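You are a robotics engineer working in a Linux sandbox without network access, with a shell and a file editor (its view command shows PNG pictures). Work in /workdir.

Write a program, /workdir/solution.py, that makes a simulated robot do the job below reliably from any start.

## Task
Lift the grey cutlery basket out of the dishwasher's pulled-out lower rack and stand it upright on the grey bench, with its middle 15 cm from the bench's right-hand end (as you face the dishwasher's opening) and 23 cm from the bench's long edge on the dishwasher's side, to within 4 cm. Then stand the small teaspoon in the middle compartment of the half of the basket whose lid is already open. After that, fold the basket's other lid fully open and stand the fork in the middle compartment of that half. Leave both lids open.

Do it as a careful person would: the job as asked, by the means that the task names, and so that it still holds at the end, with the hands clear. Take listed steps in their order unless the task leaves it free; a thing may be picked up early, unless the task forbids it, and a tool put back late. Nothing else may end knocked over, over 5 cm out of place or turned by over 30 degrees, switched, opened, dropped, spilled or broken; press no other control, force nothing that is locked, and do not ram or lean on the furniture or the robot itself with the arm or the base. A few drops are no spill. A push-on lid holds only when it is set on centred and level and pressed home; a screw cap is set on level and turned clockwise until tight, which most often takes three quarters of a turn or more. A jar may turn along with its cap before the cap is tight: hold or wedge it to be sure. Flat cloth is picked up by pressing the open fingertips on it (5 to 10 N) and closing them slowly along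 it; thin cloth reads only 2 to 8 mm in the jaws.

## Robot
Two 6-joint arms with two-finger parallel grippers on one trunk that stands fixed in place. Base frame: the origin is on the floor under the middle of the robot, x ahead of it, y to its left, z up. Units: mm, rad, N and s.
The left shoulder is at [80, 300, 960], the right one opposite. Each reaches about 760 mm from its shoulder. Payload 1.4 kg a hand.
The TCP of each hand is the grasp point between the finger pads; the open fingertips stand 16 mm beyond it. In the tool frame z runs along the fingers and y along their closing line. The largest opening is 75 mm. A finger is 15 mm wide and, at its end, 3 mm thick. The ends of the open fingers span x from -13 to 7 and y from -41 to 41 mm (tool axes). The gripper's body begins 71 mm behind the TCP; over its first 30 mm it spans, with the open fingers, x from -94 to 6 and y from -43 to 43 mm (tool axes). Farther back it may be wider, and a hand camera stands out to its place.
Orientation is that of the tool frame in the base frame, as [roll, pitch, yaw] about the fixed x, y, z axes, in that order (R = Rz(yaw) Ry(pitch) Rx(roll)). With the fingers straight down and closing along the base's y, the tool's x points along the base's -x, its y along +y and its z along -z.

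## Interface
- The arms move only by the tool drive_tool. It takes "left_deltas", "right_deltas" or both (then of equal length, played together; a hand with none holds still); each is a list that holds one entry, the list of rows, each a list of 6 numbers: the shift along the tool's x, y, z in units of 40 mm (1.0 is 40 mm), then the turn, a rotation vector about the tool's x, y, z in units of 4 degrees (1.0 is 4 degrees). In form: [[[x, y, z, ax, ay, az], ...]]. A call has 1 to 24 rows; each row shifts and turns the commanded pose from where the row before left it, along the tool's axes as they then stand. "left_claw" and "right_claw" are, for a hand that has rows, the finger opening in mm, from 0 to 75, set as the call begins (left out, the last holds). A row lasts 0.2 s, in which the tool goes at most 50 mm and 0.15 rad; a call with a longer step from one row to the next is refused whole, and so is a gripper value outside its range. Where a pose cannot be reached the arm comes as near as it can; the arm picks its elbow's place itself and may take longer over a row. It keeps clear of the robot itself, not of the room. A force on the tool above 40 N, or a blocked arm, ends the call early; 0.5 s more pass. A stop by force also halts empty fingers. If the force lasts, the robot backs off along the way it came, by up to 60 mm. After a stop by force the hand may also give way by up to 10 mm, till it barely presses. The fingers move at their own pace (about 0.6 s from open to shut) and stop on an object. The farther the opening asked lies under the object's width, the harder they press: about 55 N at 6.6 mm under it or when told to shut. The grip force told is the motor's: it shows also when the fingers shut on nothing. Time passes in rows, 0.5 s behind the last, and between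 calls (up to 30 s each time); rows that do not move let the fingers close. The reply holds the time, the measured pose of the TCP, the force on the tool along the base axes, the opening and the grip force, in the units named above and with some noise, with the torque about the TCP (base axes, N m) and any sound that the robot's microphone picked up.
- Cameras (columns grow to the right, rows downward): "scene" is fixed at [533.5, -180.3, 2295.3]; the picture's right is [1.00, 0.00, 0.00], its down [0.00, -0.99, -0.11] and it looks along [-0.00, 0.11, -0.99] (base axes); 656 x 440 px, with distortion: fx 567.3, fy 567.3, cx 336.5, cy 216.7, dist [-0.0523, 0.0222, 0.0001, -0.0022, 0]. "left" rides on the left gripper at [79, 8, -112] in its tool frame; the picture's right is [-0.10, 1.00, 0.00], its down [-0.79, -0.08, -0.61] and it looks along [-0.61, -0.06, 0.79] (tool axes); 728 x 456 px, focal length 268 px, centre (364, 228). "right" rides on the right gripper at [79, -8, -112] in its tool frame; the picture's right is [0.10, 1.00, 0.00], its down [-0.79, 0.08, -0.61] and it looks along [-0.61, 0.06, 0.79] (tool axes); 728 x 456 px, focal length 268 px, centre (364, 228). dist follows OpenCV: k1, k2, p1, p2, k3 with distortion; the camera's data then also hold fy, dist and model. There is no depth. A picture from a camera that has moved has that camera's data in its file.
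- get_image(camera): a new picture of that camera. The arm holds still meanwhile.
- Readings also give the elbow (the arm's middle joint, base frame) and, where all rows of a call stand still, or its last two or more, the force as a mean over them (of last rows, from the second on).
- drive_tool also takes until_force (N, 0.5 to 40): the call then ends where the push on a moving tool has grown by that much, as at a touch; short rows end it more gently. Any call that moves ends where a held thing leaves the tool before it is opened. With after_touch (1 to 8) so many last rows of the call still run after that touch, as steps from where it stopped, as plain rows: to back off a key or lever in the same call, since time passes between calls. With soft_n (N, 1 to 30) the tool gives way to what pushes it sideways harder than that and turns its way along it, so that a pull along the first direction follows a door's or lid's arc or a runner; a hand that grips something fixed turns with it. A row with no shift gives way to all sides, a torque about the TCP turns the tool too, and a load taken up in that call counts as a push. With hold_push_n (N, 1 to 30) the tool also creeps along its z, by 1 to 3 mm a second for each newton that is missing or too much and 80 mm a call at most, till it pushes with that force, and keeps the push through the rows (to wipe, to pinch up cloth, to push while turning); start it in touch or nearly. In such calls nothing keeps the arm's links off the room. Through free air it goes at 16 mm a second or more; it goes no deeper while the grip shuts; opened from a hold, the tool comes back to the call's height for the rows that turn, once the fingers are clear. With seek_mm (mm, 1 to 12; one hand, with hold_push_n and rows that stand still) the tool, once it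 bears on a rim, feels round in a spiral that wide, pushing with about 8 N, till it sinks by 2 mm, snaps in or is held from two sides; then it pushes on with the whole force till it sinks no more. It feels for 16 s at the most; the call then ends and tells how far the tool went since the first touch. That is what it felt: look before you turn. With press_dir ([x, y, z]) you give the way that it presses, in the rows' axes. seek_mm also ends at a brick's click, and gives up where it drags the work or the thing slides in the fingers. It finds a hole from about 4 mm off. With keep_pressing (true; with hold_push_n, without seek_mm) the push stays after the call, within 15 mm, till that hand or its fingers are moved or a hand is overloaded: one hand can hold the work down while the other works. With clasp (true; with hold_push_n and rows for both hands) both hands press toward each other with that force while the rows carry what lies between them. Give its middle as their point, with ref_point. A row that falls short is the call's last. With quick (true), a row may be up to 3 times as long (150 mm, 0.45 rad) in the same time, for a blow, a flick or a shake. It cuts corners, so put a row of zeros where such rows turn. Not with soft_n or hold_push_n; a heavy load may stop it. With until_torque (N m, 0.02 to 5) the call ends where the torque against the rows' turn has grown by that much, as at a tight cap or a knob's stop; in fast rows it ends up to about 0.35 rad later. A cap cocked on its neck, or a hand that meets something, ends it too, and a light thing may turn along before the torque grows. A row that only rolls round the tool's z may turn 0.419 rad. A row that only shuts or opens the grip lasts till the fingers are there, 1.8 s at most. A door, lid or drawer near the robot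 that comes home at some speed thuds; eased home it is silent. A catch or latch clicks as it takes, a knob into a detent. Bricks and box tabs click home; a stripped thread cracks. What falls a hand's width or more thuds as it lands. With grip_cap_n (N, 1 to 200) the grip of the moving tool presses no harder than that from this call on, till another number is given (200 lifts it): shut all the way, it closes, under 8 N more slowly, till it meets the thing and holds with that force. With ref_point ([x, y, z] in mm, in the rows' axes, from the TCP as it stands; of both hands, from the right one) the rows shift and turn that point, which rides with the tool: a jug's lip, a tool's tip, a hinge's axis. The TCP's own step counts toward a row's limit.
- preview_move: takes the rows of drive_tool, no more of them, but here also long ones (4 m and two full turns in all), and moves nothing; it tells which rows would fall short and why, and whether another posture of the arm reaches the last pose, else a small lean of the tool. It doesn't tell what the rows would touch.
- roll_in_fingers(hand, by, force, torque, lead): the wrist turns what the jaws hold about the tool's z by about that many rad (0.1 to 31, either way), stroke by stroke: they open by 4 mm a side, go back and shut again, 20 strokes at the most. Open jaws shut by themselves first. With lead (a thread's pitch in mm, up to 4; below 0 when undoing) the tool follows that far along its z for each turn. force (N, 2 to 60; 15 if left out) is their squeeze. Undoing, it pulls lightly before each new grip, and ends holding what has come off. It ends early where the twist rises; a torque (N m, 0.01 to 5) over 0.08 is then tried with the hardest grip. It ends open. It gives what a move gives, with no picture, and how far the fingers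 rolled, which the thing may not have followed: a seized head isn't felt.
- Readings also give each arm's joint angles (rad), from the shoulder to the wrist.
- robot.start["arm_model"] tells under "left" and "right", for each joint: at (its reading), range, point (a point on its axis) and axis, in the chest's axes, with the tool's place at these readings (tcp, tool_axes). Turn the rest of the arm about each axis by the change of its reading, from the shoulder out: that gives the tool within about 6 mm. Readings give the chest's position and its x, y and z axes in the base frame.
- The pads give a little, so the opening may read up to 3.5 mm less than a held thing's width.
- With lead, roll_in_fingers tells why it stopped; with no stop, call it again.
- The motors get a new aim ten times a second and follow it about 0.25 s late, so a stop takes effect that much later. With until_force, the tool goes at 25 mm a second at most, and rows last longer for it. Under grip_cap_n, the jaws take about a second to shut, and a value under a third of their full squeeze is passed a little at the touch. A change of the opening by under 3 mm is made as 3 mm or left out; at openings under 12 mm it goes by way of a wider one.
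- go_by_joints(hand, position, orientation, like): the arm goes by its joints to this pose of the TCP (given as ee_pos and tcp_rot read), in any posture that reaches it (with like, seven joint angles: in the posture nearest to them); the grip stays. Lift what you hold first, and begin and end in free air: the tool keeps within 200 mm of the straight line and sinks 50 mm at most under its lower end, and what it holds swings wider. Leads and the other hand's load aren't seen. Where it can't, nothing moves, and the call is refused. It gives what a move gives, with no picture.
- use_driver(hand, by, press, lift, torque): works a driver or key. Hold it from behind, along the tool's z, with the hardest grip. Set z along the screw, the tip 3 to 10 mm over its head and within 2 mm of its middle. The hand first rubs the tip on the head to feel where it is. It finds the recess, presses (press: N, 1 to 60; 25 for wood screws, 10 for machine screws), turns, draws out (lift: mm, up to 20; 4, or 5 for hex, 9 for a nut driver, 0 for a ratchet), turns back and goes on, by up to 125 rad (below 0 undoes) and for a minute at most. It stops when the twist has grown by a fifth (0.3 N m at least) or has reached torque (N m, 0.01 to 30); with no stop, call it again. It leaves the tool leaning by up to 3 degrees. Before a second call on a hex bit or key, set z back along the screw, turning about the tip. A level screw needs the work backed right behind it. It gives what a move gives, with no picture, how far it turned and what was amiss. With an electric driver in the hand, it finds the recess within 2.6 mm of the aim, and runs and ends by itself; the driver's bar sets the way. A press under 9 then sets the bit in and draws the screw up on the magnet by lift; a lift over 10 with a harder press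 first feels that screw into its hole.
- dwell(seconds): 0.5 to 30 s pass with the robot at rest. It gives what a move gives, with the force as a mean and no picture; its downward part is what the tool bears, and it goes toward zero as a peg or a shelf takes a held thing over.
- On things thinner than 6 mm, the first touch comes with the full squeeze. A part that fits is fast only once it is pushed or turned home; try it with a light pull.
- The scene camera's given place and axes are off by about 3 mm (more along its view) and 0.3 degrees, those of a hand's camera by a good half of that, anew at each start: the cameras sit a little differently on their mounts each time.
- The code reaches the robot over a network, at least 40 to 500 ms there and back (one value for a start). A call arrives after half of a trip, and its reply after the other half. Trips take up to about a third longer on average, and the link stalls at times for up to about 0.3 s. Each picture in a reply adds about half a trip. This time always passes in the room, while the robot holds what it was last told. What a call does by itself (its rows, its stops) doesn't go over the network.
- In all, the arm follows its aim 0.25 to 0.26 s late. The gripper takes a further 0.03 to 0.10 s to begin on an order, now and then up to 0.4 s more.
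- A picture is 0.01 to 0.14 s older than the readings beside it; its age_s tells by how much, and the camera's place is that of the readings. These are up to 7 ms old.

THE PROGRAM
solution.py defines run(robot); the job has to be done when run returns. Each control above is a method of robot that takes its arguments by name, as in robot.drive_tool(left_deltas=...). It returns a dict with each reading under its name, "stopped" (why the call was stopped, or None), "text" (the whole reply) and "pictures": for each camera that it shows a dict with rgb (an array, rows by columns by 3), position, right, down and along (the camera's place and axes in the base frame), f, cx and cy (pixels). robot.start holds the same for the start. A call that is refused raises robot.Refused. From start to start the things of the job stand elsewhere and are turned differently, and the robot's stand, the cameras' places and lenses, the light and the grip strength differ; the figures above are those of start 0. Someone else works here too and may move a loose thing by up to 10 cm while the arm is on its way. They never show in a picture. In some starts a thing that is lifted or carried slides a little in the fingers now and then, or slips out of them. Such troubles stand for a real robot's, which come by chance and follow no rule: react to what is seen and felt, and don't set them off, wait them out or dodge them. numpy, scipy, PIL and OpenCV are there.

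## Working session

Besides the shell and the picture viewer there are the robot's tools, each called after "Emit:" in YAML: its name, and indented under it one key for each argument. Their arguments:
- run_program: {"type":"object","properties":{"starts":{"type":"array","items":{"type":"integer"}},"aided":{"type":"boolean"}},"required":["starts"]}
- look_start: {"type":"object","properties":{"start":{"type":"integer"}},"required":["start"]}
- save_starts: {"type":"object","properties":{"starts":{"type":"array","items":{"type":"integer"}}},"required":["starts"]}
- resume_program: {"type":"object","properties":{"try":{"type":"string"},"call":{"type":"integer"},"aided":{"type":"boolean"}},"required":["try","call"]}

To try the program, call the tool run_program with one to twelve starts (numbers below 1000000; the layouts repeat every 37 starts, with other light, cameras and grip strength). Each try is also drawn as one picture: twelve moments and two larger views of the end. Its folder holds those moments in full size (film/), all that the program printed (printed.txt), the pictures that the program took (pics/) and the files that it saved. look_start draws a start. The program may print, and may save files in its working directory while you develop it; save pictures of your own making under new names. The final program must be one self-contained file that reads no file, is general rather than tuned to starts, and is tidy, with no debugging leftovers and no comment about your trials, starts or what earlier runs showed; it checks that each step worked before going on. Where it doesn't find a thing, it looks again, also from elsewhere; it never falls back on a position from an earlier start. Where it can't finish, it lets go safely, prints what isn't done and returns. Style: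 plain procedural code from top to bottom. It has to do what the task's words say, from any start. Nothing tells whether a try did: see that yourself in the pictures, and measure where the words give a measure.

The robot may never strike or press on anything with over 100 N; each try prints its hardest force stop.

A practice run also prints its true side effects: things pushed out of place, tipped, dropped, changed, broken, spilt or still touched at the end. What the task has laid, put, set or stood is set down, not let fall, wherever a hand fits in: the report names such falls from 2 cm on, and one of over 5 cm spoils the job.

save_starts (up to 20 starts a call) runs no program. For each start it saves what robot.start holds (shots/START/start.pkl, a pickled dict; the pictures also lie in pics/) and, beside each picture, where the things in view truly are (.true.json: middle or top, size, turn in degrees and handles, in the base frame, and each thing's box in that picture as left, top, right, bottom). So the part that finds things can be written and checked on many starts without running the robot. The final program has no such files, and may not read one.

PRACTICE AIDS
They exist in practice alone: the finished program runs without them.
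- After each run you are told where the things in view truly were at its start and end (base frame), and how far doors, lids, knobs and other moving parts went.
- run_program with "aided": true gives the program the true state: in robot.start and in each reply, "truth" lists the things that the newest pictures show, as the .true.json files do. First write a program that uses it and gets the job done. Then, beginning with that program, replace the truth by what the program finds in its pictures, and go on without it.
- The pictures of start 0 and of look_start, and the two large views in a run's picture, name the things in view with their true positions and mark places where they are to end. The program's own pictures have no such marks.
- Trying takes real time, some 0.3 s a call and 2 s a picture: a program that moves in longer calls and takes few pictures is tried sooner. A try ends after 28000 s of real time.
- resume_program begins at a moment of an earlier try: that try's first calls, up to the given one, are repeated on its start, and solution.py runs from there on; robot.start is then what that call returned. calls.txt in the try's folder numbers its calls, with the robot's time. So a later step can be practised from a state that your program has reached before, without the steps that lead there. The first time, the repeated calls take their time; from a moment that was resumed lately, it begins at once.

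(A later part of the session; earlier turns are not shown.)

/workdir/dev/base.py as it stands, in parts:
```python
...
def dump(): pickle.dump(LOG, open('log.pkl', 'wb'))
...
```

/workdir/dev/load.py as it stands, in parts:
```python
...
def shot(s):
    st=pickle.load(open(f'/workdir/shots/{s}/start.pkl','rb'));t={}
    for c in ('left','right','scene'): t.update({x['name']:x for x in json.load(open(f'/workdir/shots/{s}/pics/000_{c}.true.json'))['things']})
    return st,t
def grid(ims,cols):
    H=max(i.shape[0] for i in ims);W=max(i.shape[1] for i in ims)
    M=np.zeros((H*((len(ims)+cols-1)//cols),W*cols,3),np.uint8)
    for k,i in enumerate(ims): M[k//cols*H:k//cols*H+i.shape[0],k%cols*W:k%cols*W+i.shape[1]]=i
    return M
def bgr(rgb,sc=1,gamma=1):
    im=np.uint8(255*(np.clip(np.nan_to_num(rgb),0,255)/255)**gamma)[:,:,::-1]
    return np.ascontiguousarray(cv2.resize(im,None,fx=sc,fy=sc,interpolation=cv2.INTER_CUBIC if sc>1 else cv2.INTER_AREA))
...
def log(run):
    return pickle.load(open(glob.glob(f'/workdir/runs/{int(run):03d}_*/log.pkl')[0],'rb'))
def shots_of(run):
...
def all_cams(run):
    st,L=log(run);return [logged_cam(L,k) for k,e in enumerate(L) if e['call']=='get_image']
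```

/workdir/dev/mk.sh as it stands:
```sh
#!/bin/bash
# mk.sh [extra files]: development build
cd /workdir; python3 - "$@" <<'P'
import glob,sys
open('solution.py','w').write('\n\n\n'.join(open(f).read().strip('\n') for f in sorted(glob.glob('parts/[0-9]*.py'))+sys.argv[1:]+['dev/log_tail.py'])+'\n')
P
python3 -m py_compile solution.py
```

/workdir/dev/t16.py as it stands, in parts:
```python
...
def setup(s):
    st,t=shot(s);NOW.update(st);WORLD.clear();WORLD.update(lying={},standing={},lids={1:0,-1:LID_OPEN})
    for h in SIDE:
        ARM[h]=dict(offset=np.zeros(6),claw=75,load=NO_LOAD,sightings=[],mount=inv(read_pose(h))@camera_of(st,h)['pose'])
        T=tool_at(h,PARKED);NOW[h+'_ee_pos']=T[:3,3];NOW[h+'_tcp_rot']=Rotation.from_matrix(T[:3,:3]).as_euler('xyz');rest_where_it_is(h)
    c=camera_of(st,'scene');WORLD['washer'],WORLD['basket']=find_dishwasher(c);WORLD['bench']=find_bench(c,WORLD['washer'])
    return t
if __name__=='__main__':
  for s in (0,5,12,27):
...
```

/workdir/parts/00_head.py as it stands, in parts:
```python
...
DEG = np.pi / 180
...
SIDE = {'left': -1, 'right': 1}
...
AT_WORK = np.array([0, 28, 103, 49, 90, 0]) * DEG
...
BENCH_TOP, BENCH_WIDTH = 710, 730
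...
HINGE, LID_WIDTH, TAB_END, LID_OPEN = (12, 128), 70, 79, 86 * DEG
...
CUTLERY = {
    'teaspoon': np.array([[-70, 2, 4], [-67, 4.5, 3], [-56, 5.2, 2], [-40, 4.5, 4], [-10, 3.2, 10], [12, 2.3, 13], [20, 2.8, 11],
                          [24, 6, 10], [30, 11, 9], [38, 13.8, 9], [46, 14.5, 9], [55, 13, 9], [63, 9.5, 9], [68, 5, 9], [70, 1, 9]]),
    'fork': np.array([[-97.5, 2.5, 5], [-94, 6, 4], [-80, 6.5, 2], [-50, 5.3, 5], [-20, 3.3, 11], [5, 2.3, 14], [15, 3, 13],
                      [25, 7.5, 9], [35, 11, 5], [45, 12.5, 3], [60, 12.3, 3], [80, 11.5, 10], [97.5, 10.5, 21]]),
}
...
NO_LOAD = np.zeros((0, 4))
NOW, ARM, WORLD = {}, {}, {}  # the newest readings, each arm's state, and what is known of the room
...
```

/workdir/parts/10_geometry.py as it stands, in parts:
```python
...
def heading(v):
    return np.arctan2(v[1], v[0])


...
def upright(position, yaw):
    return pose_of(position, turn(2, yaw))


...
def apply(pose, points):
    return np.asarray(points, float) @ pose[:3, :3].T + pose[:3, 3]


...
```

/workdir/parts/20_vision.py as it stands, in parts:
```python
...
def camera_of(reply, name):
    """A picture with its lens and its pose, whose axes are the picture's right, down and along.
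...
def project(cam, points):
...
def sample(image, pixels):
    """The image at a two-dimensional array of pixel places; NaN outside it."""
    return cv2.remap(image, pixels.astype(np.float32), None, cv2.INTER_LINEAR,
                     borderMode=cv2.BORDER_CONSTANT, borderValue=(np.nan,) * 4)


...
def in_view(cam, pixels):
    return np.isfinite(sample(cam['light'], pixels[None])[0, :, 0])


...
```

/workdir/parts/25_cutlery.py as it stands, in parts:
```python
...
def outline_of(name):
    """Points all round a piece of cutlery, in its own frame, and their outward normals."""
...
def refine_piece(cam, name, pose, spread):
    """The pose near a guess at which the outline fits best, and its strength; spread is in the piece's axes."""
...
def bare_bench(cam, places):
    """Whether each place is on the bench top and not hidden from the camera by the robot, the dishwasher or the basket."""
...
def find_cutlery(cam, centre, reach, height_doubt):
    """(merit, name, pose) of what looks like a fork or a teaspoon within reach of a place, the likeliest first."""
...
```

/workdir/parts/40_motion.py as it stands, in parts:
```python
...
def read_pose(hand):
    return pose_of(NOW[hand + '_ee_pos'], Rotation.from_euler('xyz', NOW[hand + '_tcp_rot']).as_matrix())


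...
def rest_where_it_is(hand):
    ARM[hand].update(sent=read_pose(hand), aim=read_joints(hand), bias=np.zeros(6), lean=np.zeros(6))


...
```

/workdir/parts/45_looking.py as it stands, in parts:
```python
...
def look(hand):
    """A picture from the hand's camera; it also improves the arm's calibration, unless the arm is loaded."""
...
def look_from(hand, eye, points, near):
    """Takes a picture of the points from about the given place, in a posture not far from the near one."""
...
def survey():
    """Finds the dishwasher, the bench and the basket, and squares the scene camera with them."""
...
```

```bash
cd /workdir; python3 dev/v1.py 11 10: 1; cat runs/011*/printed.txt | tail -40; ls runs/011*; cat shots/21/pics/000_scene.true.json
```

```text
10 48 left ['pick_up', 'look'] B [335.9 -35.  712.3] -103.4 [ 1.8 88.8] [-0.5 -4.2  5.2 -7.3 -1.1 -2.3]
11 52 left ['pick_up', 'look'] B [335.9 -35.  712.3] -103.4 [ 1.8 88.8] [-0.5 -4.1  5.1 -7.1 -0.9 -2.2]
12 60 left ['pick_up', 'look'] B [335.9 -35.  712.3] -103.4 [ 1.8 88.8] [-0.5 -4.1  5.1 -7.1 -0.9 -2.2]
13 74 left ['look'] B [335.9 -35.  712.3] -103.4 [ 1.8 88.8] [-0.5 -4.1  5.1 -7.1 -0.9 -2.2]
14 lifted r t 24.7 p [ 690.2 -230.2 1217.7] err [  4.9   0.2 -32.6] [-0.4  5.2  0.1] F [-9.1, -2.1, -7.0] open 13.4
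17 over r t 34.4 p [ 321.6  -57.8 1122.2] err [  3.5   0.3 -12.3] [-1.   1.9 -0.5] F [-1.4, -0.5, -4.9] open 13.4
held miss [ 8.9 -8.4 -0.3]
19 foot miss [-1.3 33.8] r t 35.8 p [ 320.3  -24.9 1120.9] err [  3.5  -0.6 -13.6] [-1.3  2.5 -0.5] F [-1.6, -1.4, -1.6] open 13.4
20 foot miss [2.3 1.9] r t 37.8 p [ 320.8  -24.4 1031.9] err [  1.7  -2.  -12.6] [-1.4  2.8 -0.5] F [-1.1, -0.6, 0.4] open 13.4
21 foot miss [2.6 1.7] r t 39.6 p [322.4 -23.4 953.4] err [  0.7  -2.7 -11. ] [-1.4  2.7 -0.5] F [0.1, -0.6, 0.0] open 13.4
32 touch r t 48.2 p [321.9 -22.1 925.8] err [ 0.2 -1.4  5.4] [ 0.6  0.  -0.1] F [-2.0, -0.7, 4.9] open 13.4
33 let go r t 49.5 p [321.7 -22.7 920.7] err [-0.2 -0.6 -5.1] [-0.3  0.2  0.1] F [-1.1, -1.1, 2.4] open 45.4
teaspoon left marks [-205.2 -205.2  -29. ]
lay ready teaspoon 59.27045440673828 left [478.9 258.3 710. ] -79.80000000000003 [ 0.  0. -1.]
teaspoon seen [495.4 234.3 708.3] -116.47415539218666
54 touch l t 101.5 p [506.4 258.3 735.6] err [0.1 1.  7.6] [ 0.1 -0.4 -0.1] F [-0.7, 0.2, 4.8] open 44.9
55 shut l t 103.1 p [509.6 257.6 735.2] err [3.2 0.3 7.2] [-0.2 -0.8 -0. ] F [-1.5, 0.1, 5.0] open 6.9
sits [-27.2   2.2  26.9] [-25.   0.  16.]
teaspoon left marks [92.1 95.6 98.7]
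Traceback (most recent call last):
  File "solution.py", line 1229, in run
    try: _run(_Spy(robot))
         ~~~~^^^^^^^^^^^^^
  File "solution.py", line 1203, in run
    stand_piece('teaspoon', -1)
    ~~~~~~~~~~~^^^^^^^^^^^^^^^^
  File "solution.py", line 1183, in stand_piece
    grip = pick_up(hand, name, grips[np.argmax(np.minimum(marks, 30) + [0, 3, 0])])
  File "solution.py", line 1091, in pick_up
    raise Setback('the %s is not where it was' % name)
<run_path>.Setback: the teaspoon is not where it was

calls.txt
film
film.png
log.pkl
pics
printed.txt
solution.py
{"time_s": 0.0, "things": [{"name": "cutlery basket", "centre": [696.0, -236.0, 946.0], "size": [164.0, 227.0, 219.0], "yaw": 165.0, "tilt": 0, "foot_top_z": [837.0, 1056.0], "handles": [[696.0, -236.0, 1049.0]], "box": [261, 299, 394, 419]}, {"name": "loading bench", "top": [1000.0, 85.0, 710.0], "size": [1620.0, 710.0], "yaw": -180.0}, {"name": "teaspoon", "centre": [476.0, 231.0, 717.0], "size": [140.0, 29.0, 14.0], "yaw": -117.0, "tilt": 0, "foot_top_z": [710.0, 724.0], "handles": [[485.0, 248.0, 717.0]], "box": [385, 163, 433, 178]}, {"name": "right basket lid", "centre": [649.0, -224.0, 965.0], "handles": [[612.0, -214.0, 965.0]], "moves": "turns", "axis": [0.26, 0.97, 0.0], "pivot": [685.0, -233.0, 965.0], "now": -0.0, "shut_open": [0.0, 86.0], "box": [267, 301, 369, 374]}, {"name": "fork", "centre": [309.0, 191.0, 721.0], "size": [195.0, 25.0, 22.0], "yaw": 81.0, "tilt": 0, "foot_top_z": [710.0, 732.0], "handles": [[305.0, 164.0, 717.0]], "box": [329, 112, 391, 153]}, {"name": "basket middle right well", "top": [659.0, -226.0, 840.0], "size": [72.0, 56.0], "yaw": 165.0}, {"name": "steel dishwasher lower rack", "centre": [710.0, -292.0, 880.0], "handles": [[766.0, -88.0, 1020.0]], "moves": "slides",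 "axis": [0.26, 0.97, 0.0], "now": 525.0, "shut_open": [0.0, 525.0], "box": [136, 234, 451, 446]}, {"name": "left basket lid", "centre": [710.0, -240.0, 1001.0], "handles": [[713.0, -240.0, 1040.0]], "moves": "turns", "axis": [-0.26, -0.97, 0.0], "pivot": [708.0, -239.0, 965.0], "now": 86.0, "shut_open": [0.0, 86.0], "box": [282, 347, 377, 395]}, {"name": "steel dishwasher door", "centre": [717.0, -266.0, 764.0], "handles": [[776.0, -44.0, 742.0], [801.0, 47.0, 766.0]], "moves": "turns", "axis": [-0.97, 0.26, 0.0], "pivot": [640.0, -557.0, 785.0], "now": 90.0, "shut_open": [0.0, 90.0], "box": [153, 201, 497, 446]}]}
```

View /workdir/view/a.png

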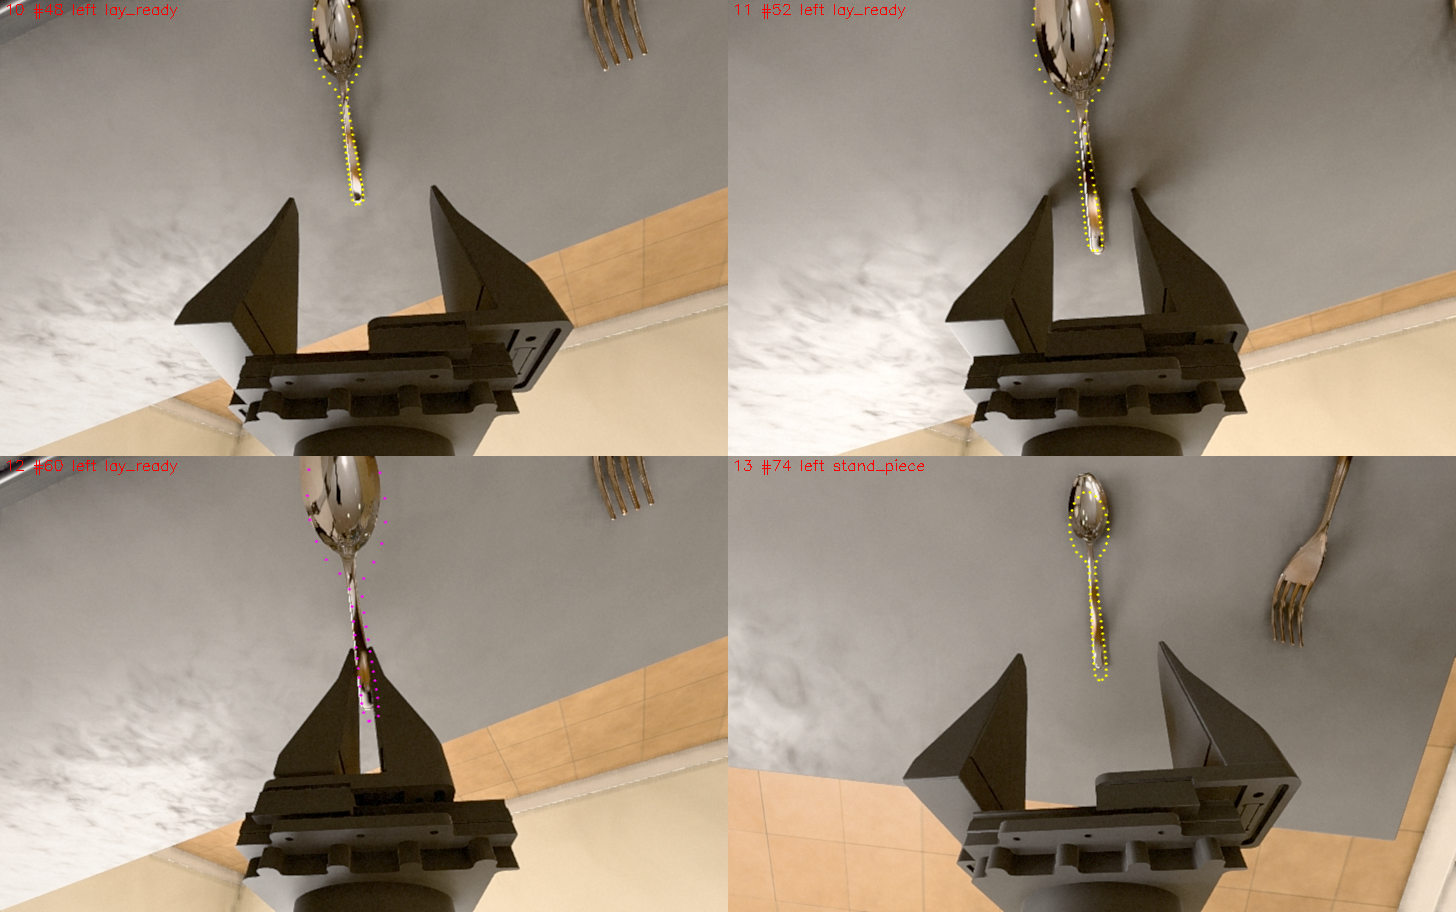

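```bash
cd /workdir; cat > dev/t20.py <<'E'
from load import *
C=all_cams(11)
for k in (10,13):
    c=C[k];WORLD.clear();WORLD.update(c['world']);ARM.update(c['arm']);NOW.update(c['e']['now'])
    l=WORLD['lying']['teaspoon'];print(l[:3,3],heading(l[:,0])/DEG)
    t=time.time()
    for m,n,p in find_cutlery(c,l[:3,3],130,6): print(round(m,2),n,p[:3,3],heading(p[:,0])/DEG)
    print(time.time()-t)
    for n in CUTLERY:
        p,s=refine_piece(c,n,l,[12,6,6,1e-3,1e-3,0.08]);print('local',n,s,p[:3,3],heading(p[:,0])/DEG)
    span=np.arange(-250,250,2.)
    places = np.stack([*np.meshgrid(span + l[0,3], span + l[1,3]), np.full((len(span), len(span)), BENCH_TOP)], -1)
    view = sample(c['rgb'], project(c, places + [0, 0, 7]));b=bare_bench(c,places)
    cv2.imwrite(f'view/b{k}.png',np.hstack([bgr(view,2),bgr(view*b[...,None],2)]))
cv2.imwrite('view/a.png',np.vstack([cv2.imread('view/b10.png'),cv2.imread('view/b13.png')]))
E
python3 dev/t20.py
```

```text
[495.4 234.3 708.3] -116.47415539218666
0.3 teaspoon [495.1 234.2 708.2] -116.72355358923123
0.04 teaspoon [372.2 244.1 708.9] 136.21881740462078
0.01 fork [529.  152.4 713.1] 147.53395348530145
2.01592755317688
local teaspoon 0.32100824 [495.  234.4 708.2] -116.7492765579814
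local fork 0.17798333 [495.2 234.4 702.5] -117.25187499607902
[478.9 258.3 710. ] -79.80000000000003
0.16 teaspoon [478.  247.7 712.3] -77.11936855953161
0.06 teaspoon [455.8 169.1 716.4] 48.49327154935128
0.06 fork [352.  288.5 717.6] -113.17819015154721
1.8675739765167236
local teaspoon 0.18997875 [475.9 254.1 727.6] -78.22337857623943
local fork 0.0610139 [475.3 261.9 721.5] -76.35607167316144
```

View /workdir/view/a.png

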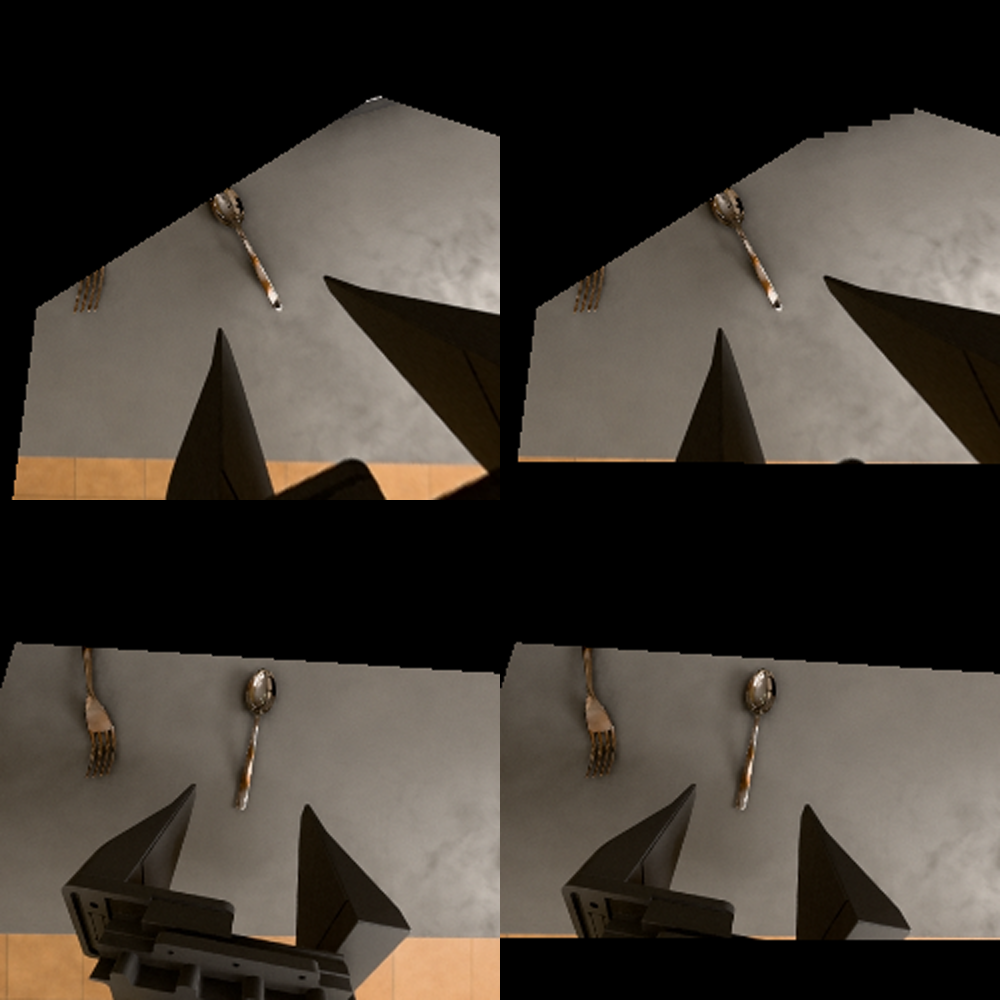

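```bash
cd /workdir; cat > dev/t21.py <<'E'
from load import *
C=all_cams(11);ims=[]
for k,c in enumerate(C):
    if c['name']!='left' or k<6: continue
    WORLD.clear();WORLD.update(c['world']);ARM.update(c['arm']);NOW.update(c['e']['now'])
    if k==12: continue
    for m,n,p in find_cutlery(c,np.array([420,230,710]),200,6):
        if m<.12: continue
        print(k,round(m,2),n,p[:3,3],heading(p[:,0])/DEG, apply(inv(p),c['pose'][:3,3]))
        xs,ys=np.arange(-110,110,.25),np.arange(-25,25,.25)
        x,y=np.meshgrid(xs,ys);z=np.interp(x,CUTLERY[n][:,0],CUTLERY[n][:,2])
        v=bgr(sample(c['rgb'],project(c,apply(p,np.stack([x,y,z],-1)))),1,.7)
        for a in outline_of(n)[0]: cv2.circle(v,(int((a[0]+110)*4),int((a[1]+25)*4)),1,(0,255,255),-1)
        ims.append(v)
cv2.imwrite('view/a.png',grid(ims,2))
E
python3 dev/t21.py
```

```text
9 0.38 teaspoon [487.2 238.7 711.4] -116.35967535803616 [ 17.8 -15.6 303.8]
9 0.15 fork [330.9 327.1 714.6] -87.73486425714664 [102.9 130.5 300.6]
10 0.3 teaspoon [495.4 235.2 707.5] -116.89640341168561 [ 54.6 -17.2 203.6]
13 0.17 teaspoon [322.9 220.6 716. ] 83.16966918542158 [  87.8 -133.   219.3]
13 0.16 teaspoon [478.  247.8 712.5] -77.11322835316777 [-46.   -2.5 222.8]
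```

View /workdir/view/a.png

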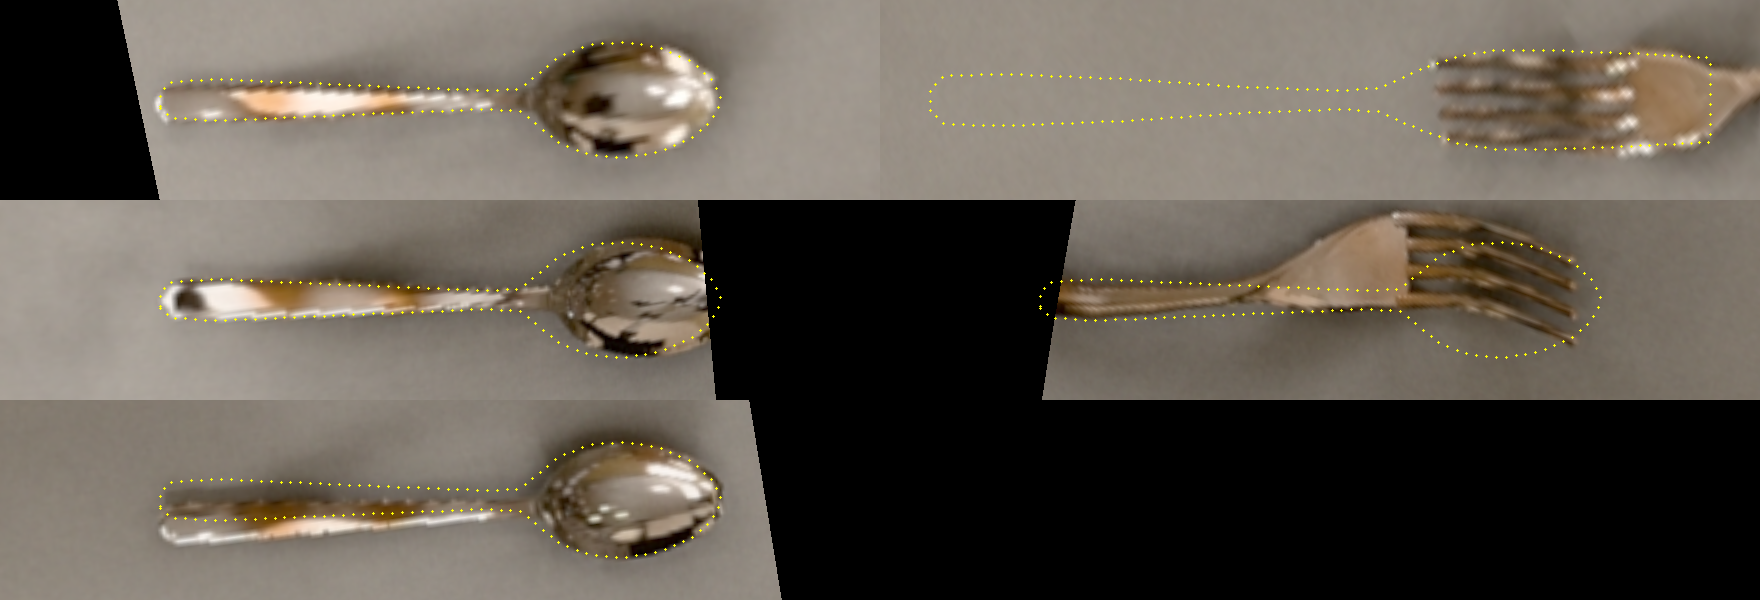

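```bash
cd /workdir; cat > dev/t22.py <<'E'
from t16 import *
# dataset of hand-camera views of cutlery
class R:
    def get_image(s,camera): return s.st
D=[]
for s in range(37):
    t=setup(s);st,_=shot(s);NOW.update(st);r=R();r.st=st;WORLD['robot']=r
    for h in SIDE:
        c=look(h)
        for n in CUTLERY:
            if n not in t: continue
            a=t[n];P=upright([*a['centre'][:2],710],a['yaw']*DEG)
            v=in_view(c,project(c,apply(P,outline_of(n)[0]))).mean()
            if v>.97: D.append(dict(s=s,cam=c,name=n,P=P,world={k:v for k,v in WORLD.items() if k!='robot'}));print(s,h,n,v,apply(inv(P),c['pose'][:3,3]))
pickle.dump(D,open('dev/cut.pkl','wb'))
E
cd dev; sed -i "s#open('dev/cut.pkl'#open('/workdir/dev/cut.pkl'#" t22.py; cd ..; time python3 dev/t22.py
```

```text
0 left teaspoon 1.0 [-110.4  -60.   284.9]
1 right teaspoon 1.0 [459.4 383.8 281.1]
2 right teaspoon 1.0 [-277.5 -454.7  278.4]
3 left teaspoon 1.0 [ 35.6 -53.3 285.7]
4 right teaspoon 1.0 [ 443.6 -457.2  285.5]
6 left teaspoon 1.0 [115.   68.7 283.5]
7 left teaspoon 1.0 [ 74.7 -43.5 286. ]
8 right teaspoon 1.0 [-421.5 -433.4  289.2]
10 right teaspoon 1.0 [496.2 346.5 289.8]
11 right teaspoon 1.0 [-540.2   13.3  284.7]
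12 left teaspoon 1.0 [169.3 126.6 291.5]
13 right teaspoon 1.0 [-501.6  305.7  287.2]
14 right teaspoon 1.0 [  82.9 -557.9  287.3]
15 right teaspoon 1.0 [190.8 542.8 294.2]
16 left teaspoon 1.0 [-52.4 133.1 290.6]
16 left fork 1.0 [  39.4 -236.6  290.6]
17 left teaspoon 1.0 [ -96.2 -122.9  287.4]
18 right teaspoon 1.0 [ -33.7 -604.   285.3]
20 left teaspoon 1.0 [-188.7  166.8  283.9]
20 right teaspoon 1.0 [-600.1 -301.3  288.5]
21 left teaspoon 1.0 [   3.2 -179.3  286.7]
21 right teaspoon 1.0 [590.8  29.1 297.4]
22 left teaspoon 1.0 [ 255.6 -358.3  288.3]
22 right fork 1.0 [-158.   524.9  380.6]
23 left fork 1.0 [260.3 169.9 285.5]
23 right fork 1.0 [-622.6  192.1  385.5]
25 right teaspoon 1.0 [-282.3  559.3  281.4]
26 left teaspoon 1.0 [-83.1 -83.9 287.7]
27 right teaspoon 1.0 [ 145.2 -598.9  291.1]
28 left teaspoon 1.0 [ 64.5 105.8 286.8]
30 right teaspoon 1.0 [-413.3 -365.   285.1]
31 left teaspoon 1.0 [ 170.7 -136.   281.8]
32 left teaspoon 1.0 [-201.5  156.5  282.8]
32 right teaspoon 1.0 [-133.2 -458.7  280. ]
33 left teaspoon 1.0 [ 17.6 -58.2 286.9]
35 right teaspoon 1.0 [-576.2   72.7  285.8]
36 right teaspoon 1.0 [405.9 318.2 281. ]
real	0m20.564s
user	0m19.229s
sys	0m1.995s
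```

```bash
cd /workdir; cat > dev/e5.py <<'E'
def run(robot):
    NOW.update(robot.start)
    WORLD.update(robot=robot, lying={}, standing={}, lids={1: 0, -1: LID_OPEN})
    for hand in SIDE:
        mount = inv(read_pose(hand)) @ camera_of(robot.start, hand)['pose']
        ARM[hand] = {'offset': np.zeros(6), 'sightings': [], 'mount': mount, 'claw': 75, 'load': NO_LOAD, 'holds': None}
        rest_where_it_is(hand)
    T = {t['name']: t for t in robot.start['truth']}
    survey()
    look('left')
    for n in CUTLERY:
        if n in T: WORLD['lying'][n] = upright([*T[n]['centre'][:2], 710], T[n]['yaw'] * DEG)
    for n, P in WORLD['lying'].items():
        pts = apply(P, [(-110, 0, 0), (110, 0, 0)])
        for eye in [(0, 0, 280), (-70, 0, 220), (0, 150, 190), (0, -150, 190), (110, 0, 220)]:
            try: look_from('left', apply(P, eye), pts, AT_WORK)
            except Setback as e: print(e)
E
dev/mk.sh dev/e5.py
```

```text
(no output)
```

Emit:
run_program:
  starts: [1,3,8,14,17,26]
  aided: true

```text
start 1: the program ran to its end; ended at 50 s after 25 calls; force stops 0; side effects: none; picture: runs/012_start1/film.png
truly, at the start (base frame, mm): cutlery basket middle [696.0, -236.0, 946.0], turned 165.0 degrees; loading bench top [1000.0, 85.0, 710.0], turned -180.0 degrees; teaspoon middle [551.0, 193.0, 717.0], turned -163.0 degrees; right basket lid middle [649.0, -224.0, 965.0], turned to -0.0 degrees (shut 0.0, open 86.0); fork middle [263.0, 297.0, 721.0], turned -30.0 degrees; basket middle right well top [659.0, -226.0, 840.0], turned 165.0 degrees; steel dishwasher lower rack middle [710.0, -292.0, 880.0], slid to 525.0 (shut 0.0, open 525.0); left basket lid middle [710.0, -240.0, 1001.0], turned to 86.0 degrees (shut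 0.0, open 86.0); steel dishwasher door middle [717.0, -266.0, 764.0], turned to 90.0 degrees (shut 0.0, open 90.0)
truly, at the end (base frame, mm): cutlery basket middle [696.0, -236.0, 946.0], turned 165.0 degrees; loading bench top [1000.0, 85.0, 710.0], turned -180.0 degrees; teaspoon middle [551.0, 193.0, 717.0], turned -163.0 degrees; right basket lid middle [649.0, -224.0, 965.0], turned to -0.0 degrees (shut 0.0, open 86.0); fork middle [263.0, 297.0, 721.0], turned -30.0 degrees; basket middle right well top [659.0, -226.0, 840.0], turned 165.0 degrees
truly, parts that move: right basket lid turns from 0 (shut) to 86 (open) degrees: -0 at the start, -0 to -0 on the way, -0 at the end; steel dishwasher lower rack slides from 0 (shut) to 525 (open) mm: 525 at the start, 525 to 525 on the way, 525 at the end; left basket lid turns from 0 (shut) to 86 (open) degrees: 86 at the start, 86 to 86 on the way, 86 at the end; steel dishwasher door turns from 0 (shut) to 90 (open) degrees: 90 at the start, 90 to 90 on the way, 90 at the end; steel dishwasher tablet cover slides from 0 (shut) to 66 (open) mm: 66 at the start, 66 to 66 on the way, 66 at the end; steel dishwasher cover release key slides from 0 (shut) to 2 (open) mm: -0 at the start, -0 to -0 on the way, -0 at the end

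start 3: the program ran to its end; ended at 52 s after 24 calls; force stops 0; side effects: none; picture: runs/012_start3/film.png
truly, at the start (base frame, mm): cutlery basket middle [696.0, -236.0, 946.0], turned 165.0 degrees; loading bench top [1000.0, 85.0, 710.0], turned -180.0 degrees; teaspoon middle [379.0, 312.0, 717.0], turned -120.0 degrees; right basket lid middle [649.0, -224.0, 965.0], turned to -0.0 degrees (shut 0.0, open 86.0); fork middle [251.0, 341.0, 721.0], turned -117.0 degrees; steel dishwasher lower rack middle [710.0, -292.0, 880.0], slid to 525.0 (shut 0.0, open 525.0); left basket lid middle [710.0, -240.0, 1001.0], turned to 86.0 degrees (shut 0.0, open 86.0); steel dishwasher door middle [717.0, -266.0, 764.0], turned to 90.0 degrees (shut 0.0, open 90.0)
truly, at the end (base frame, mm): cutlery basket middle [696.0, -236.0, 946.0], turned 165.0 degrees; loading bench top [1000.0, 85.0, 710.0], turned -180.0 degrees; teaspoon middle [379.0, 312.0, 717.0], turned -120.0 degrees; right basket lid middle [649.0, -224.0, 965.0], turned to -0.0 degrees (shut 0.0, open 86.0); fork middle [251.0, 341.0, 721.0], turned -117.0 degrees; basket middle right well top [659.0, -226.0, 840.0], turned 165.0 degrees
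truly, parts that move: right basket lid turns from 0 (shut) to 86 (open) degrees: -0 at the start, -0 to -0 on the way, -0 at the end; steel dishwasher lower rack slides from 0 (shut) to 525 (open) mm: 525 at the start, 525 to 525 on the way, 525 at the end; left basket lid turns from 0 (shut) to 86 (open) degrees: 86 at the start, 86 to 86 on the way, 86 at the end; steel dishwasher door turns from 0 (shut) to 90 (open) degrees: 90 at the start, 90 to 90 on the way, 90 at the end; steel dishwasher tablet cover slides from 0 (shut) to 66 (open) mm: 66 at the start, 66 to 66 on the way, 66 at the end

start 8: the program ran to its end; ended at 49 s after 27 calls; force stops 0; side effects: none; picture: runs/012_start8/film.png
truly, at the start (base frame, mm): cutlery basket middle [696.0, -236.0, 946.0], turned 165.0 degrees; loading bench top [1000.0, 85.0, 710.0], turned -180.0 degrees; teaspoon middle [559.0, 200.0, 717.0], turned 11.0 degrees; basket middle left well top [734.0, -246.0, 840.0], turned 165.0 degrees; right basket lid middle [649.0, -224.0, 965.0], turned to -0.0 degrees (shut 0.0, open 86.0); fork middle [334.0, 124.0, 721.0], turned 3.0 degrees; basket middle right well top [659.0, -226.0, 840.0], turned 165.0 degrees; steel dishwasher lower rack middle [710.0, -292.0, 880.0], slid to 525.0 (shut 0.0, open 525.0); left basket lid middle [710.0, -240.0, 1001.0], turned to 86.0 degrees (shut 0.0, open 86.0); steel dishwasher door middle [717.0, -266.0, 764.0], turned to 90.0 degrees (shut 0.0, open 90.0)
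truly, at the end (base frame, mm): cutlery basket middle [696.0, -236.0, 946.0], turned 165.0 degrees; loading bench top [1000.0, 85.0, 710.0], turned -180.0 degrees; teaspoon middle [559.0, 200.0, 717.0], turned 11.0 degrees; basket middle left well top [734.0, -246.0, 840.0], turned 165.0 degrees; right basket lid middle [649.0, -224.0, 965.0], turned to -0.0 degrees (shut 0.0, open 86.0); fork middle [334.0, 124.0, 721.0], turned 3.0 degrees; basket middle right well top [659.0, -226.0, 840.0], turned 165.0 degrees; steel dishwasher tablet cover middle [753.0, -22.0, 814.0], slid to 66.0 (shut 0.0, open 66.0)
truly, parts that move: right basket lid turns from 0 (shut) to 86 (open) degrees: -0 at the start, -0 to -0 on the way, -0 at the end; steel dishwasher lower rack slides from 0 (shut) to 525 (open) mm: 525 at the start, 525 to 525 on the way, 525 at the end; left basket lid turns from 0 (shut) to 86 (open) degrees: 86 at the start, 86 to 86 on the way, 86 at the end; steel dishwasher door turns from 0 (shut) to 90 (open) degrees: 90 at the start, 90 to 90 on the way, 90 at the end; steel dishwasher tablet cover slides from 0 (shut) to 66 (open) mm: 66 at the start, 66 to 66 on the way, 66 at the end; steel dishwasher cover release key slides from 0 (shut) to 2 (open) mm: -0 at the start, -0 to -0 on the way, -0 at the end

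start 14: the program ran to its end; ended at 46 s after 25 calls; force stops 0; side effects: none; picture: runs/012_start14/film.png
truly, at the start (base frame, mm): cutlery basket middle [696.0, -236.0, 946.0], turned 165.0 degrees; loading bench top [1000.0, 85.0, 710.0], turned -180.0 degrees; teaspoon middle [522.0, 174.0, 717.0], turned -40.0 degrees; right basket lid middle [649.0, -224.0, 965.0], turned to -0.0 degrees (shut 0.0, open 86.0); fork middle [261.0, 250.0, 721.0], turned 146.0 degrees; basket middle right well top [659.0, -226.0, 840.0], turned 165.0 degrees; steel dishwasher lower rack middle [710.0, -292.0, 880.0], slid to 525.0 (shut 0.0, open 525.0); left basket lid middle [710.0, -240.0, 1001.0], turned to 86.0 degrees (shut 0.0, open 86.0); steel dishwasher door middle [717.0, -266.0, 764.0], turned to 90.0 degrees (shut 0.0, open 90.0)
truly, at the end (base frame, mm): cutlery basket middle [696.0, -236.0, 946.0], turned 165.0 degrees; loading bench top [1000.0, 85.0, 710.0], turned -180.0 degrees; teaspoon middle [522.0, 174.0, 717.0], turned -40.0 degrees; right basket lid middle [649.0, -224.0, 965.0], turned to -0.0 degrees (shut 0.0, open 86.0); fork middle [261.0, 250.0, 721.0], turned 146.0 degrees
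truly, parts that move: right basket lid turns from 0 (shut) to 86 (open) degrees: -0 at the start, -0 to -0 on the way, -0 at the end; steel dishwasher lower rack slides from 0 (shut) to 525 (open) mm: 525 at the start, 525 to 525 on the way, 525 at the end; left basket lid turns from 0 (shut) to 86 (open) degrees: 86 at the start, 86 to 86 on the way, 86 at the end; steel dishwasher door turns from 0 (shut) to 90 (open) degrees: 90 at the start, 90 to 90 on the way, 90 at the end; steel dishwasher tablet cover slides from 0 (shut) to 66 (open) mm: 66 at the start, 66 to 66 on the way, 66 at the end; steel dishwasher cover release key slides from 0 (shut) to 2 (open) mm: -0 at the start, -0 to -0 on the way, -0 at the end

start 17: the program ran to its end; ended at 38 s after 24 calls; force stops 0; side effects: none; picture: runs/012_start17/film.png
truly, at the start (base frame, mm): cutlery basket middle [696.0, -236.0, 946.0], turned 165.0 degrees; loading bench top [1000.0, 85.0, 710.0], turned -180.0 degrees; teaspoon middle [413.0, 182.0, 717.0], turned -103.0 degrees; right basket lid middle [649.0, -224.0, 965.0], turned to -0.0 degrees (shut 0.0, open 86.0); fork middle [229.0, 208.0, 721.0], turned -56.0 degrees; basket middle right well top [659.0, -226.0, 840.0], turned 165.0 degrees; steel dishwasher lower rack middle [710.0, -292.0, 880.0], slid to 525.0 (shut 0.0, open 525.0); left basket lid middle [710.0, -240.0, 1001.0], turned to 86.0 degrees (shut 0.0, open 86.0); steel dishwasher door middle [717.0, -266.0, 764.0], turned to 90.0 degrees (shut 0.0, open 90.0)
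truly, at the end (base frame, mm): cutlery basket middle [696.0, -236.0, 946.0], turned 165.0 degrees; loading bench top [1000.0, 85.0, 710.0], turned -180.0 degrees; teaspoon middle [413.0, 182.0, 717.0], turned -103.0 degrees; right basket lid middle [649.0, -224.0, 965.0], turned to -0.0 degrees (shut 0.0, open 86.0); fork middle [229.0, 208.0, 721.0], turned -56.0 degrees
truly, parts that move: right basket lid turns from 0 (shut) to 86 (open) degrees: -0 at the start, -0 to -0 on the way, -0 at the end; steel dishwasher lower rack slides from 0 (shut) to 525 (open) mm: 525 at the start, 525 to 525 on the way, 525 at the end; left basket lid turns from 0 (shut) to 86 (open) degrees: 86 at the start, 86 to 86 on the way, 86 at the end; steel dishwasher door turns from 0 (shut) to 90 (open) degrees: 90 at the start, 90 to 90 on the way, 90 at the end; steel dishwasher tablet cover slides from 0 (shut) to 66 (open) mm: 66 at the start, 66 to 66 on the way, 66 at the end

start 26: the program ran to its end; ended at 51 s after 26 calls; force stops 0; side effects: none; picture: runs/012_start26/film.png
truly, at the start (base frame, mm): cutlery basket middle [696.0, -236.0, 946.0], turned 165.0 degrees; loading bench top [1000.0, 85.0, 710.0], turned -180.0 degrees; teaspoon middle [429.0, 256.0, 717.0], turned -68.0 degrees; basket middle left well top [734.0, -246.0, 840.0], turned 165.0 degrees; right basket lid middle [649.0, -224.0, 965.0], turned to -0.0 degrees (shut 0.0, open 86.0); fork middle [284.0, 285.0, 721.0], turned 126.0 degrees; steel dishwasher lower rack middle [710.0, -292.0, 880.0], slid to 525.0 (shut 0.0, open 525.0); left basket lid middle [710.0, -240.0, 1001.0], turned to 86.0 degrees (shut 0.0, open 86.0); steel dishwasher door middle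 [717.0, -266.0, 764.0], turned to 90.0 degrees (shut 0.0, open 90.0)
truly, at the end (base frame, mm): cutlery basket middle [696.0, -236.0, 946.0], turned 165.0 degrees; loading bench top [1000.0, 85.0, 710.0], turned -180.0 degrees; teaspoon middle [429.0, 256.0, 717.0], turned -68.0 degrees; basket middle left well top [734.0, -246.0, 840.0], turned 165.0 degrees; right basket lid middle [649.0, -224.0, 965.0], turned to -0.0 degrees (shut 0.0, open 86.0); fork middle [284.0, 285.0, 721.0], turned 126.0 degrees; basket middle right well top [659.0, -226.0, 840.0], turned 165.0 degrees
truly, parts that move: right basket lid turns from 0 (shut) to 86 (open) degrees: -0 at the start, -0 to -0 on the way, -0 at the end; steel dishwasher lower rack slides from 0 (shut) to 525 (open) mm: 525 at the start, 525 to 525 on the way, 525 at the end; left basket lid turns from 0 (shut) to 86 (open) degrees: 86 at the start, 86 to 86 on the way, 86 at the end; steel dishwasher door turns from 0 (shut) to 90 (open) degrees: 90 at the start, 90 to 90 on the way, 90 at the end; steel dishwasher tablet cover slides from 0 (shut) to 66 (open) mm: 66 at the start, 66 to 66 on the way, 66 at the end
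```

```bash
cd /workdir; python3 - <<'E'
import re
s=open('dev/load.py').read()
s=s.replace("""    return pickle.load(open(glob.glob(f'/workdir/runs/{int(run):03d}_*/log.pkl')[0],'rb'))""","""    a,_,b=str(run).partition(':')
    return pickle.load(open(glob.glob(f'/workdir/runs/{int(a):03d}_*{"start"+b if b else ""}/log.pkl')[0],'rb'))""")
open('dev/load.py','w').write(s)
E
cat > dev/t23.py <<'E'
from load import *
D=[]
for s in (1,3,8,14,17,26):
    for c in all_cams(f'12:{s}')[2:]:
        for n,P in c['world']['lying'].items():
            v=in_view(c,project(c,apply(P,outline_of(n)[0]))).mean();e=apply(inv(P),c['pose'][:3,3])
            if v>.99 and norm(e)<360: D.append(dict(s=s,cam={k:c[k] for k in('name','rgb','light','lens','dist','pose')},name=n,P=P,world=c['world'],now=c['e']['now'],arm=c['arm']))
def search(c,n,P):
    best=None
    for k in range(6):
        r=np.random.default_rng(k).normal(size=4)*[8,8,0,.04]*(k>0)
        p,st=refine_piece(c,n,P@upright(r[:3],r[3]),[8,5,6,1e-3,1e-3,.05])
        if best is None or st>best[1]: best=(p,st)
    return best
for d in D:
    d['fit'],d['st']=search(d['cam'],d['name'],d['P']);m=inv(d['P'])@d['fit']
    print(d['s'],d['name'],apply(inv(d['P']),d['cam']['pose'][:3,3]),round(d['st'],2),d['fit'][:3,3]-d['P'][:3,3],round(heading(m[:,0])/DEG,1))
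pickle.dump(D,open('/workdir/dev/cut.pkl','wb'))
E
time python3 dev/t23.py
cat > dev/v3.py <<'E'
from load import *
def strip(c,n,p,sc=2.5):
    xs,ys=np.arange(-110,110,1/sc),np.arange(-22,22,1/sc)
    x,y=np.meshgrid(xs,ys);z=np.interp(x,CUTLERY[n][:,0],CUTLERY[n][:,2])
    v=bgr(sample(c['rgb'],project(c,apply(p,np.stack([x,y,z],-1)))),1,.7)
    for a in outline_of(n)[0][::2]: cv2.circle(v,(int((a[0]+110)*sc),int((a[1]+22)*sc)),1,(0,255,255),-1)
    return v
if __name__=='__main__':
    D=pickle.load(open('dev/cut.pkl','rb'));ims=[]
    for k,d in enumerate(D):
        if d['name']==sys.argv[1]:
            v=strip(d['cam'],d['name'],d['fit']);cv2.putText(v,f"{k} {d['st']:.2f} {apply(inv(d['fit']),d['cam']['pose'][:3,3]).round()}",(2,12),0,.45,(0,0,255));ims.append(v)
    cv2.imwrite('view/a.png',grid(ims[:36],3))
E
python3 dev/v3.py fork
```

```text
1 teaspoon [  3.5   3.5 278.4] 0.34 [ 1.7  1.9 -4.3] -0.1
1 teaspoon [-43.6 -16.4 220.7] 0.44 [-3.1  1.3 -5.6] 0.7
1 teaspoon [ 45.5  99.1 196.9] 0.39 [-2.   0.9 -5.7] -0.5
1 teaspoon [   6.7 -150.1  189.4] 0.35 [-5.5 -1.1 -5.1] 1.7
1 teaspoon [117.    2.1 226.7] 0.52 [ 2.2  2.1 -4.6] 0.1
1 fork [ -2.5   4.  274.3] 0.35 [-4.4  3.1 -2.7] -0.1
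1 fork [-66.9   2.2 225.1] 0.34 [-2.4  4.7  4.1] 0.5
1 fork [-10.1 143.5 199. ] 0.2 [-11.2   2.3 -11.3] 1.3
1 fork [  23.9 -110.6  187. ] 0.23 [-2.5  0.6 -5.1] -0.5
1 fork [111.2  -5.5 220.5] 0.28 [-5.1 -0.  13.3] -0.7
3 teaspoon [  0.2  -0.1 284.3] 0.24 [ 4.3 -2.7  9.1] -1.8
3 teaspoon [-71.   -9.8 223.7] 0.27 [ 3.2 -1.2  6.1] 1.7
3 teaspoon [ 41.9   0.4 189.9] 0.24 [ 2.2 -3.4 10.4] -1.4
3 teaspoon [   1.  -149.4  185.5] 0.34 [ 3.5 -5.8 -3.6] 0.7
3 teaspoon [106.9   2.1 217.2] 0.43 [ 3.9 -0.2  1. ] 0.3
3 fork [  7.6  -1.3 274.9] 0.33 [-0.5 -3.4  4.4] 1.1
3 fork [-65.3   4.1 223.2] 0.24 [ 0.5 -2.5 -0.3] 1.9
3 fork [ 26.8 108.9 224.3] 0.28 [ 5.4 -0.5  4.1] 0.3
3 fork [ -11.2 -134.6  241. ] 0.24 [-5.5 -1.2  8.6] 1.9
3 fork [109.8   1.2 223.4] 0.2 [0.8 0.1 3. ] -1.5
8 teaspoon [  0.7  -1.8 281.9] 0.47 [14.  -7.9 -0.8] 0.5
8 teaspoon [-73.7   6.  206.5] 0.46 [  9.  -10.5   2.2] 0.1
8 teaspoon [  4.4 149.2 191.8] 0.3 [ 9.2 -7.   1.2] -1.2
8 teaspoon [-61.6 -99.3 209.2] 0.5 [14.3 -5.8  1.8] 1.2
8 teaspoon [ 26.6   7.5 218.2] 0.39 [11.8 -6.3 -2.4] 0.8
8 fork [ -9.1   3.8 276.6] 0.31 [ 5.4 -0.2  5.9] -1.0
8 fork [-67.1   2.  218.5] 0.35 [ 1.4 -1.   7.1] -0.9
8 fork [ -2.3 149.2 189.1] 0.26 [ 8.4 -0.7 -5.2] -2.5
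8 fork [  14.  -124.2  178.1] 0.27 [ 8.7  3.5 -5.1] -2.4
8 fork [112.4  -3.1 211.8] 0.41 [ 4.6 -4.   3. ] -0.9
14 teaspoon [ -7.5  -7.2 282.2] 0.21 [ 3.9 -1.1  4.5] 2.6
14 teaspoon [-74.1   1.8 227.7] 0.25 [ 1.6 -1.2  1.8] 1.8
14 teaspoon [-21.  103.5 205.9] 0.37 [-2.2 -0.7  4.5] -0.4
14 teaspoon [  -0.3 -147.3  181.8] 0.3 [ 0.4 -7.3  3.7] 1.6
14 teaspoon [ 43.8 -42.8 221.2] 0.14 [ 12.8 -17.8   4.4] -3.7
14 fork [  1.   -3.9 277.2] 0.36 [-0.1 -0.5 -0.9] 0.3
14 fork [-63.3  -2.2 223.5] 0.38 [-1.8 -1.  -0.6] 0.5
14 teaspoon [-218.  -204.9  198.4] 0.35 [-11.8  -4.3   7.2] 3.3
14 fork [-20.6  98.  198.4] 0.25 [-1.3 -2.2  2. ] -0.7
14 fork [   5.2 -145.3  208.2] 0.23 [ 0.4  2.5 -0.6] 6.0
14 fork [ 94.9   2.5 230.2] 0.34 [ 0.  -0.4 -1.3] -0.4
17 teaspoon [ -7.8 -31.7 278.4] 0.24 [ 9.4  1.9 -1.1] 3.2
17 teaspoon [-59.5 -21.5 214.9] 0.23 [ 3.8  4.4 14.3] 0.9
17 teaspoon [-21.  -25.8 197.8] 0.25 [ 1.4  1.8 19.2] 0.5
17 teaspoon [  -8.8 -153.4  191.2] 0.35 [ 4.1 -5.1 -5.1] 0.6
17 teaspoon [ 96.9 -47.3 234.5] 0.44 [ 4.9 -0.1  1. ] 0.1
17 fork [ -5.1   4.1 281.1] 0.4 [ 0.3 -1.9  1.1] 0.4
17 fork [-67.3   5.2 226.7] 0.36 [ 0.1 -4.9 -1.1] 0.4
17 fork [ -5.5 141.4 200.2] 0.34 [ 3.7 -4.6  5.8] 1.2
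17 fork [ 16.9 -92.  248.1] 0.3 [ 4.5 -0.7 -1.6] 0.6
17 fork [108.8  -1.3 224.6] 0.32 [ 2.8 -2.4  2. ] 0.5
26 teaspoon [-10.5  -4.9 272.9] 0.22 [ 0.1 -5.1 -5.5] -3.4
26 teaspoon [-75.   -4.3 230.7] 0.2 [-6.1 -3.2 -6.2] -3.2
26 teaspoon [-58.2 -13.5 198.4] 0.23 [-1.3 -4.6 -6.4] -3.5
26 teaspoon [  -6.5 -150.3  191.2] 0.36 [-1.8 -7.   0.2] 0.5
26 teaspoon [108.6  -5.9 221.7] 0.21 [ -1.9  -0.8 -10.3] -4.1
26 fork [  4.5  -4.1 279.7] 0.39 [-6.8  1.  -6. ] 0.2
26 fork [-64.   -1.4 223.9] 0.35 [-7.4 -1.7 -5. ] 0.1
26 fork [-18.8  82.8 204.9] 0.36 [-3.4 -1.4 -4.4] 0.2
26 fork [  12.1 -107.4  218.6] 0.28 [0.1 0.9 7. ] 0.2
26 fork [110.1  -4.3 223.6] 0.29 [-8.3  3.6 -4.4] 0.2
real	0m44.994s
user	0m43.927s
sys	0m1.188s
```

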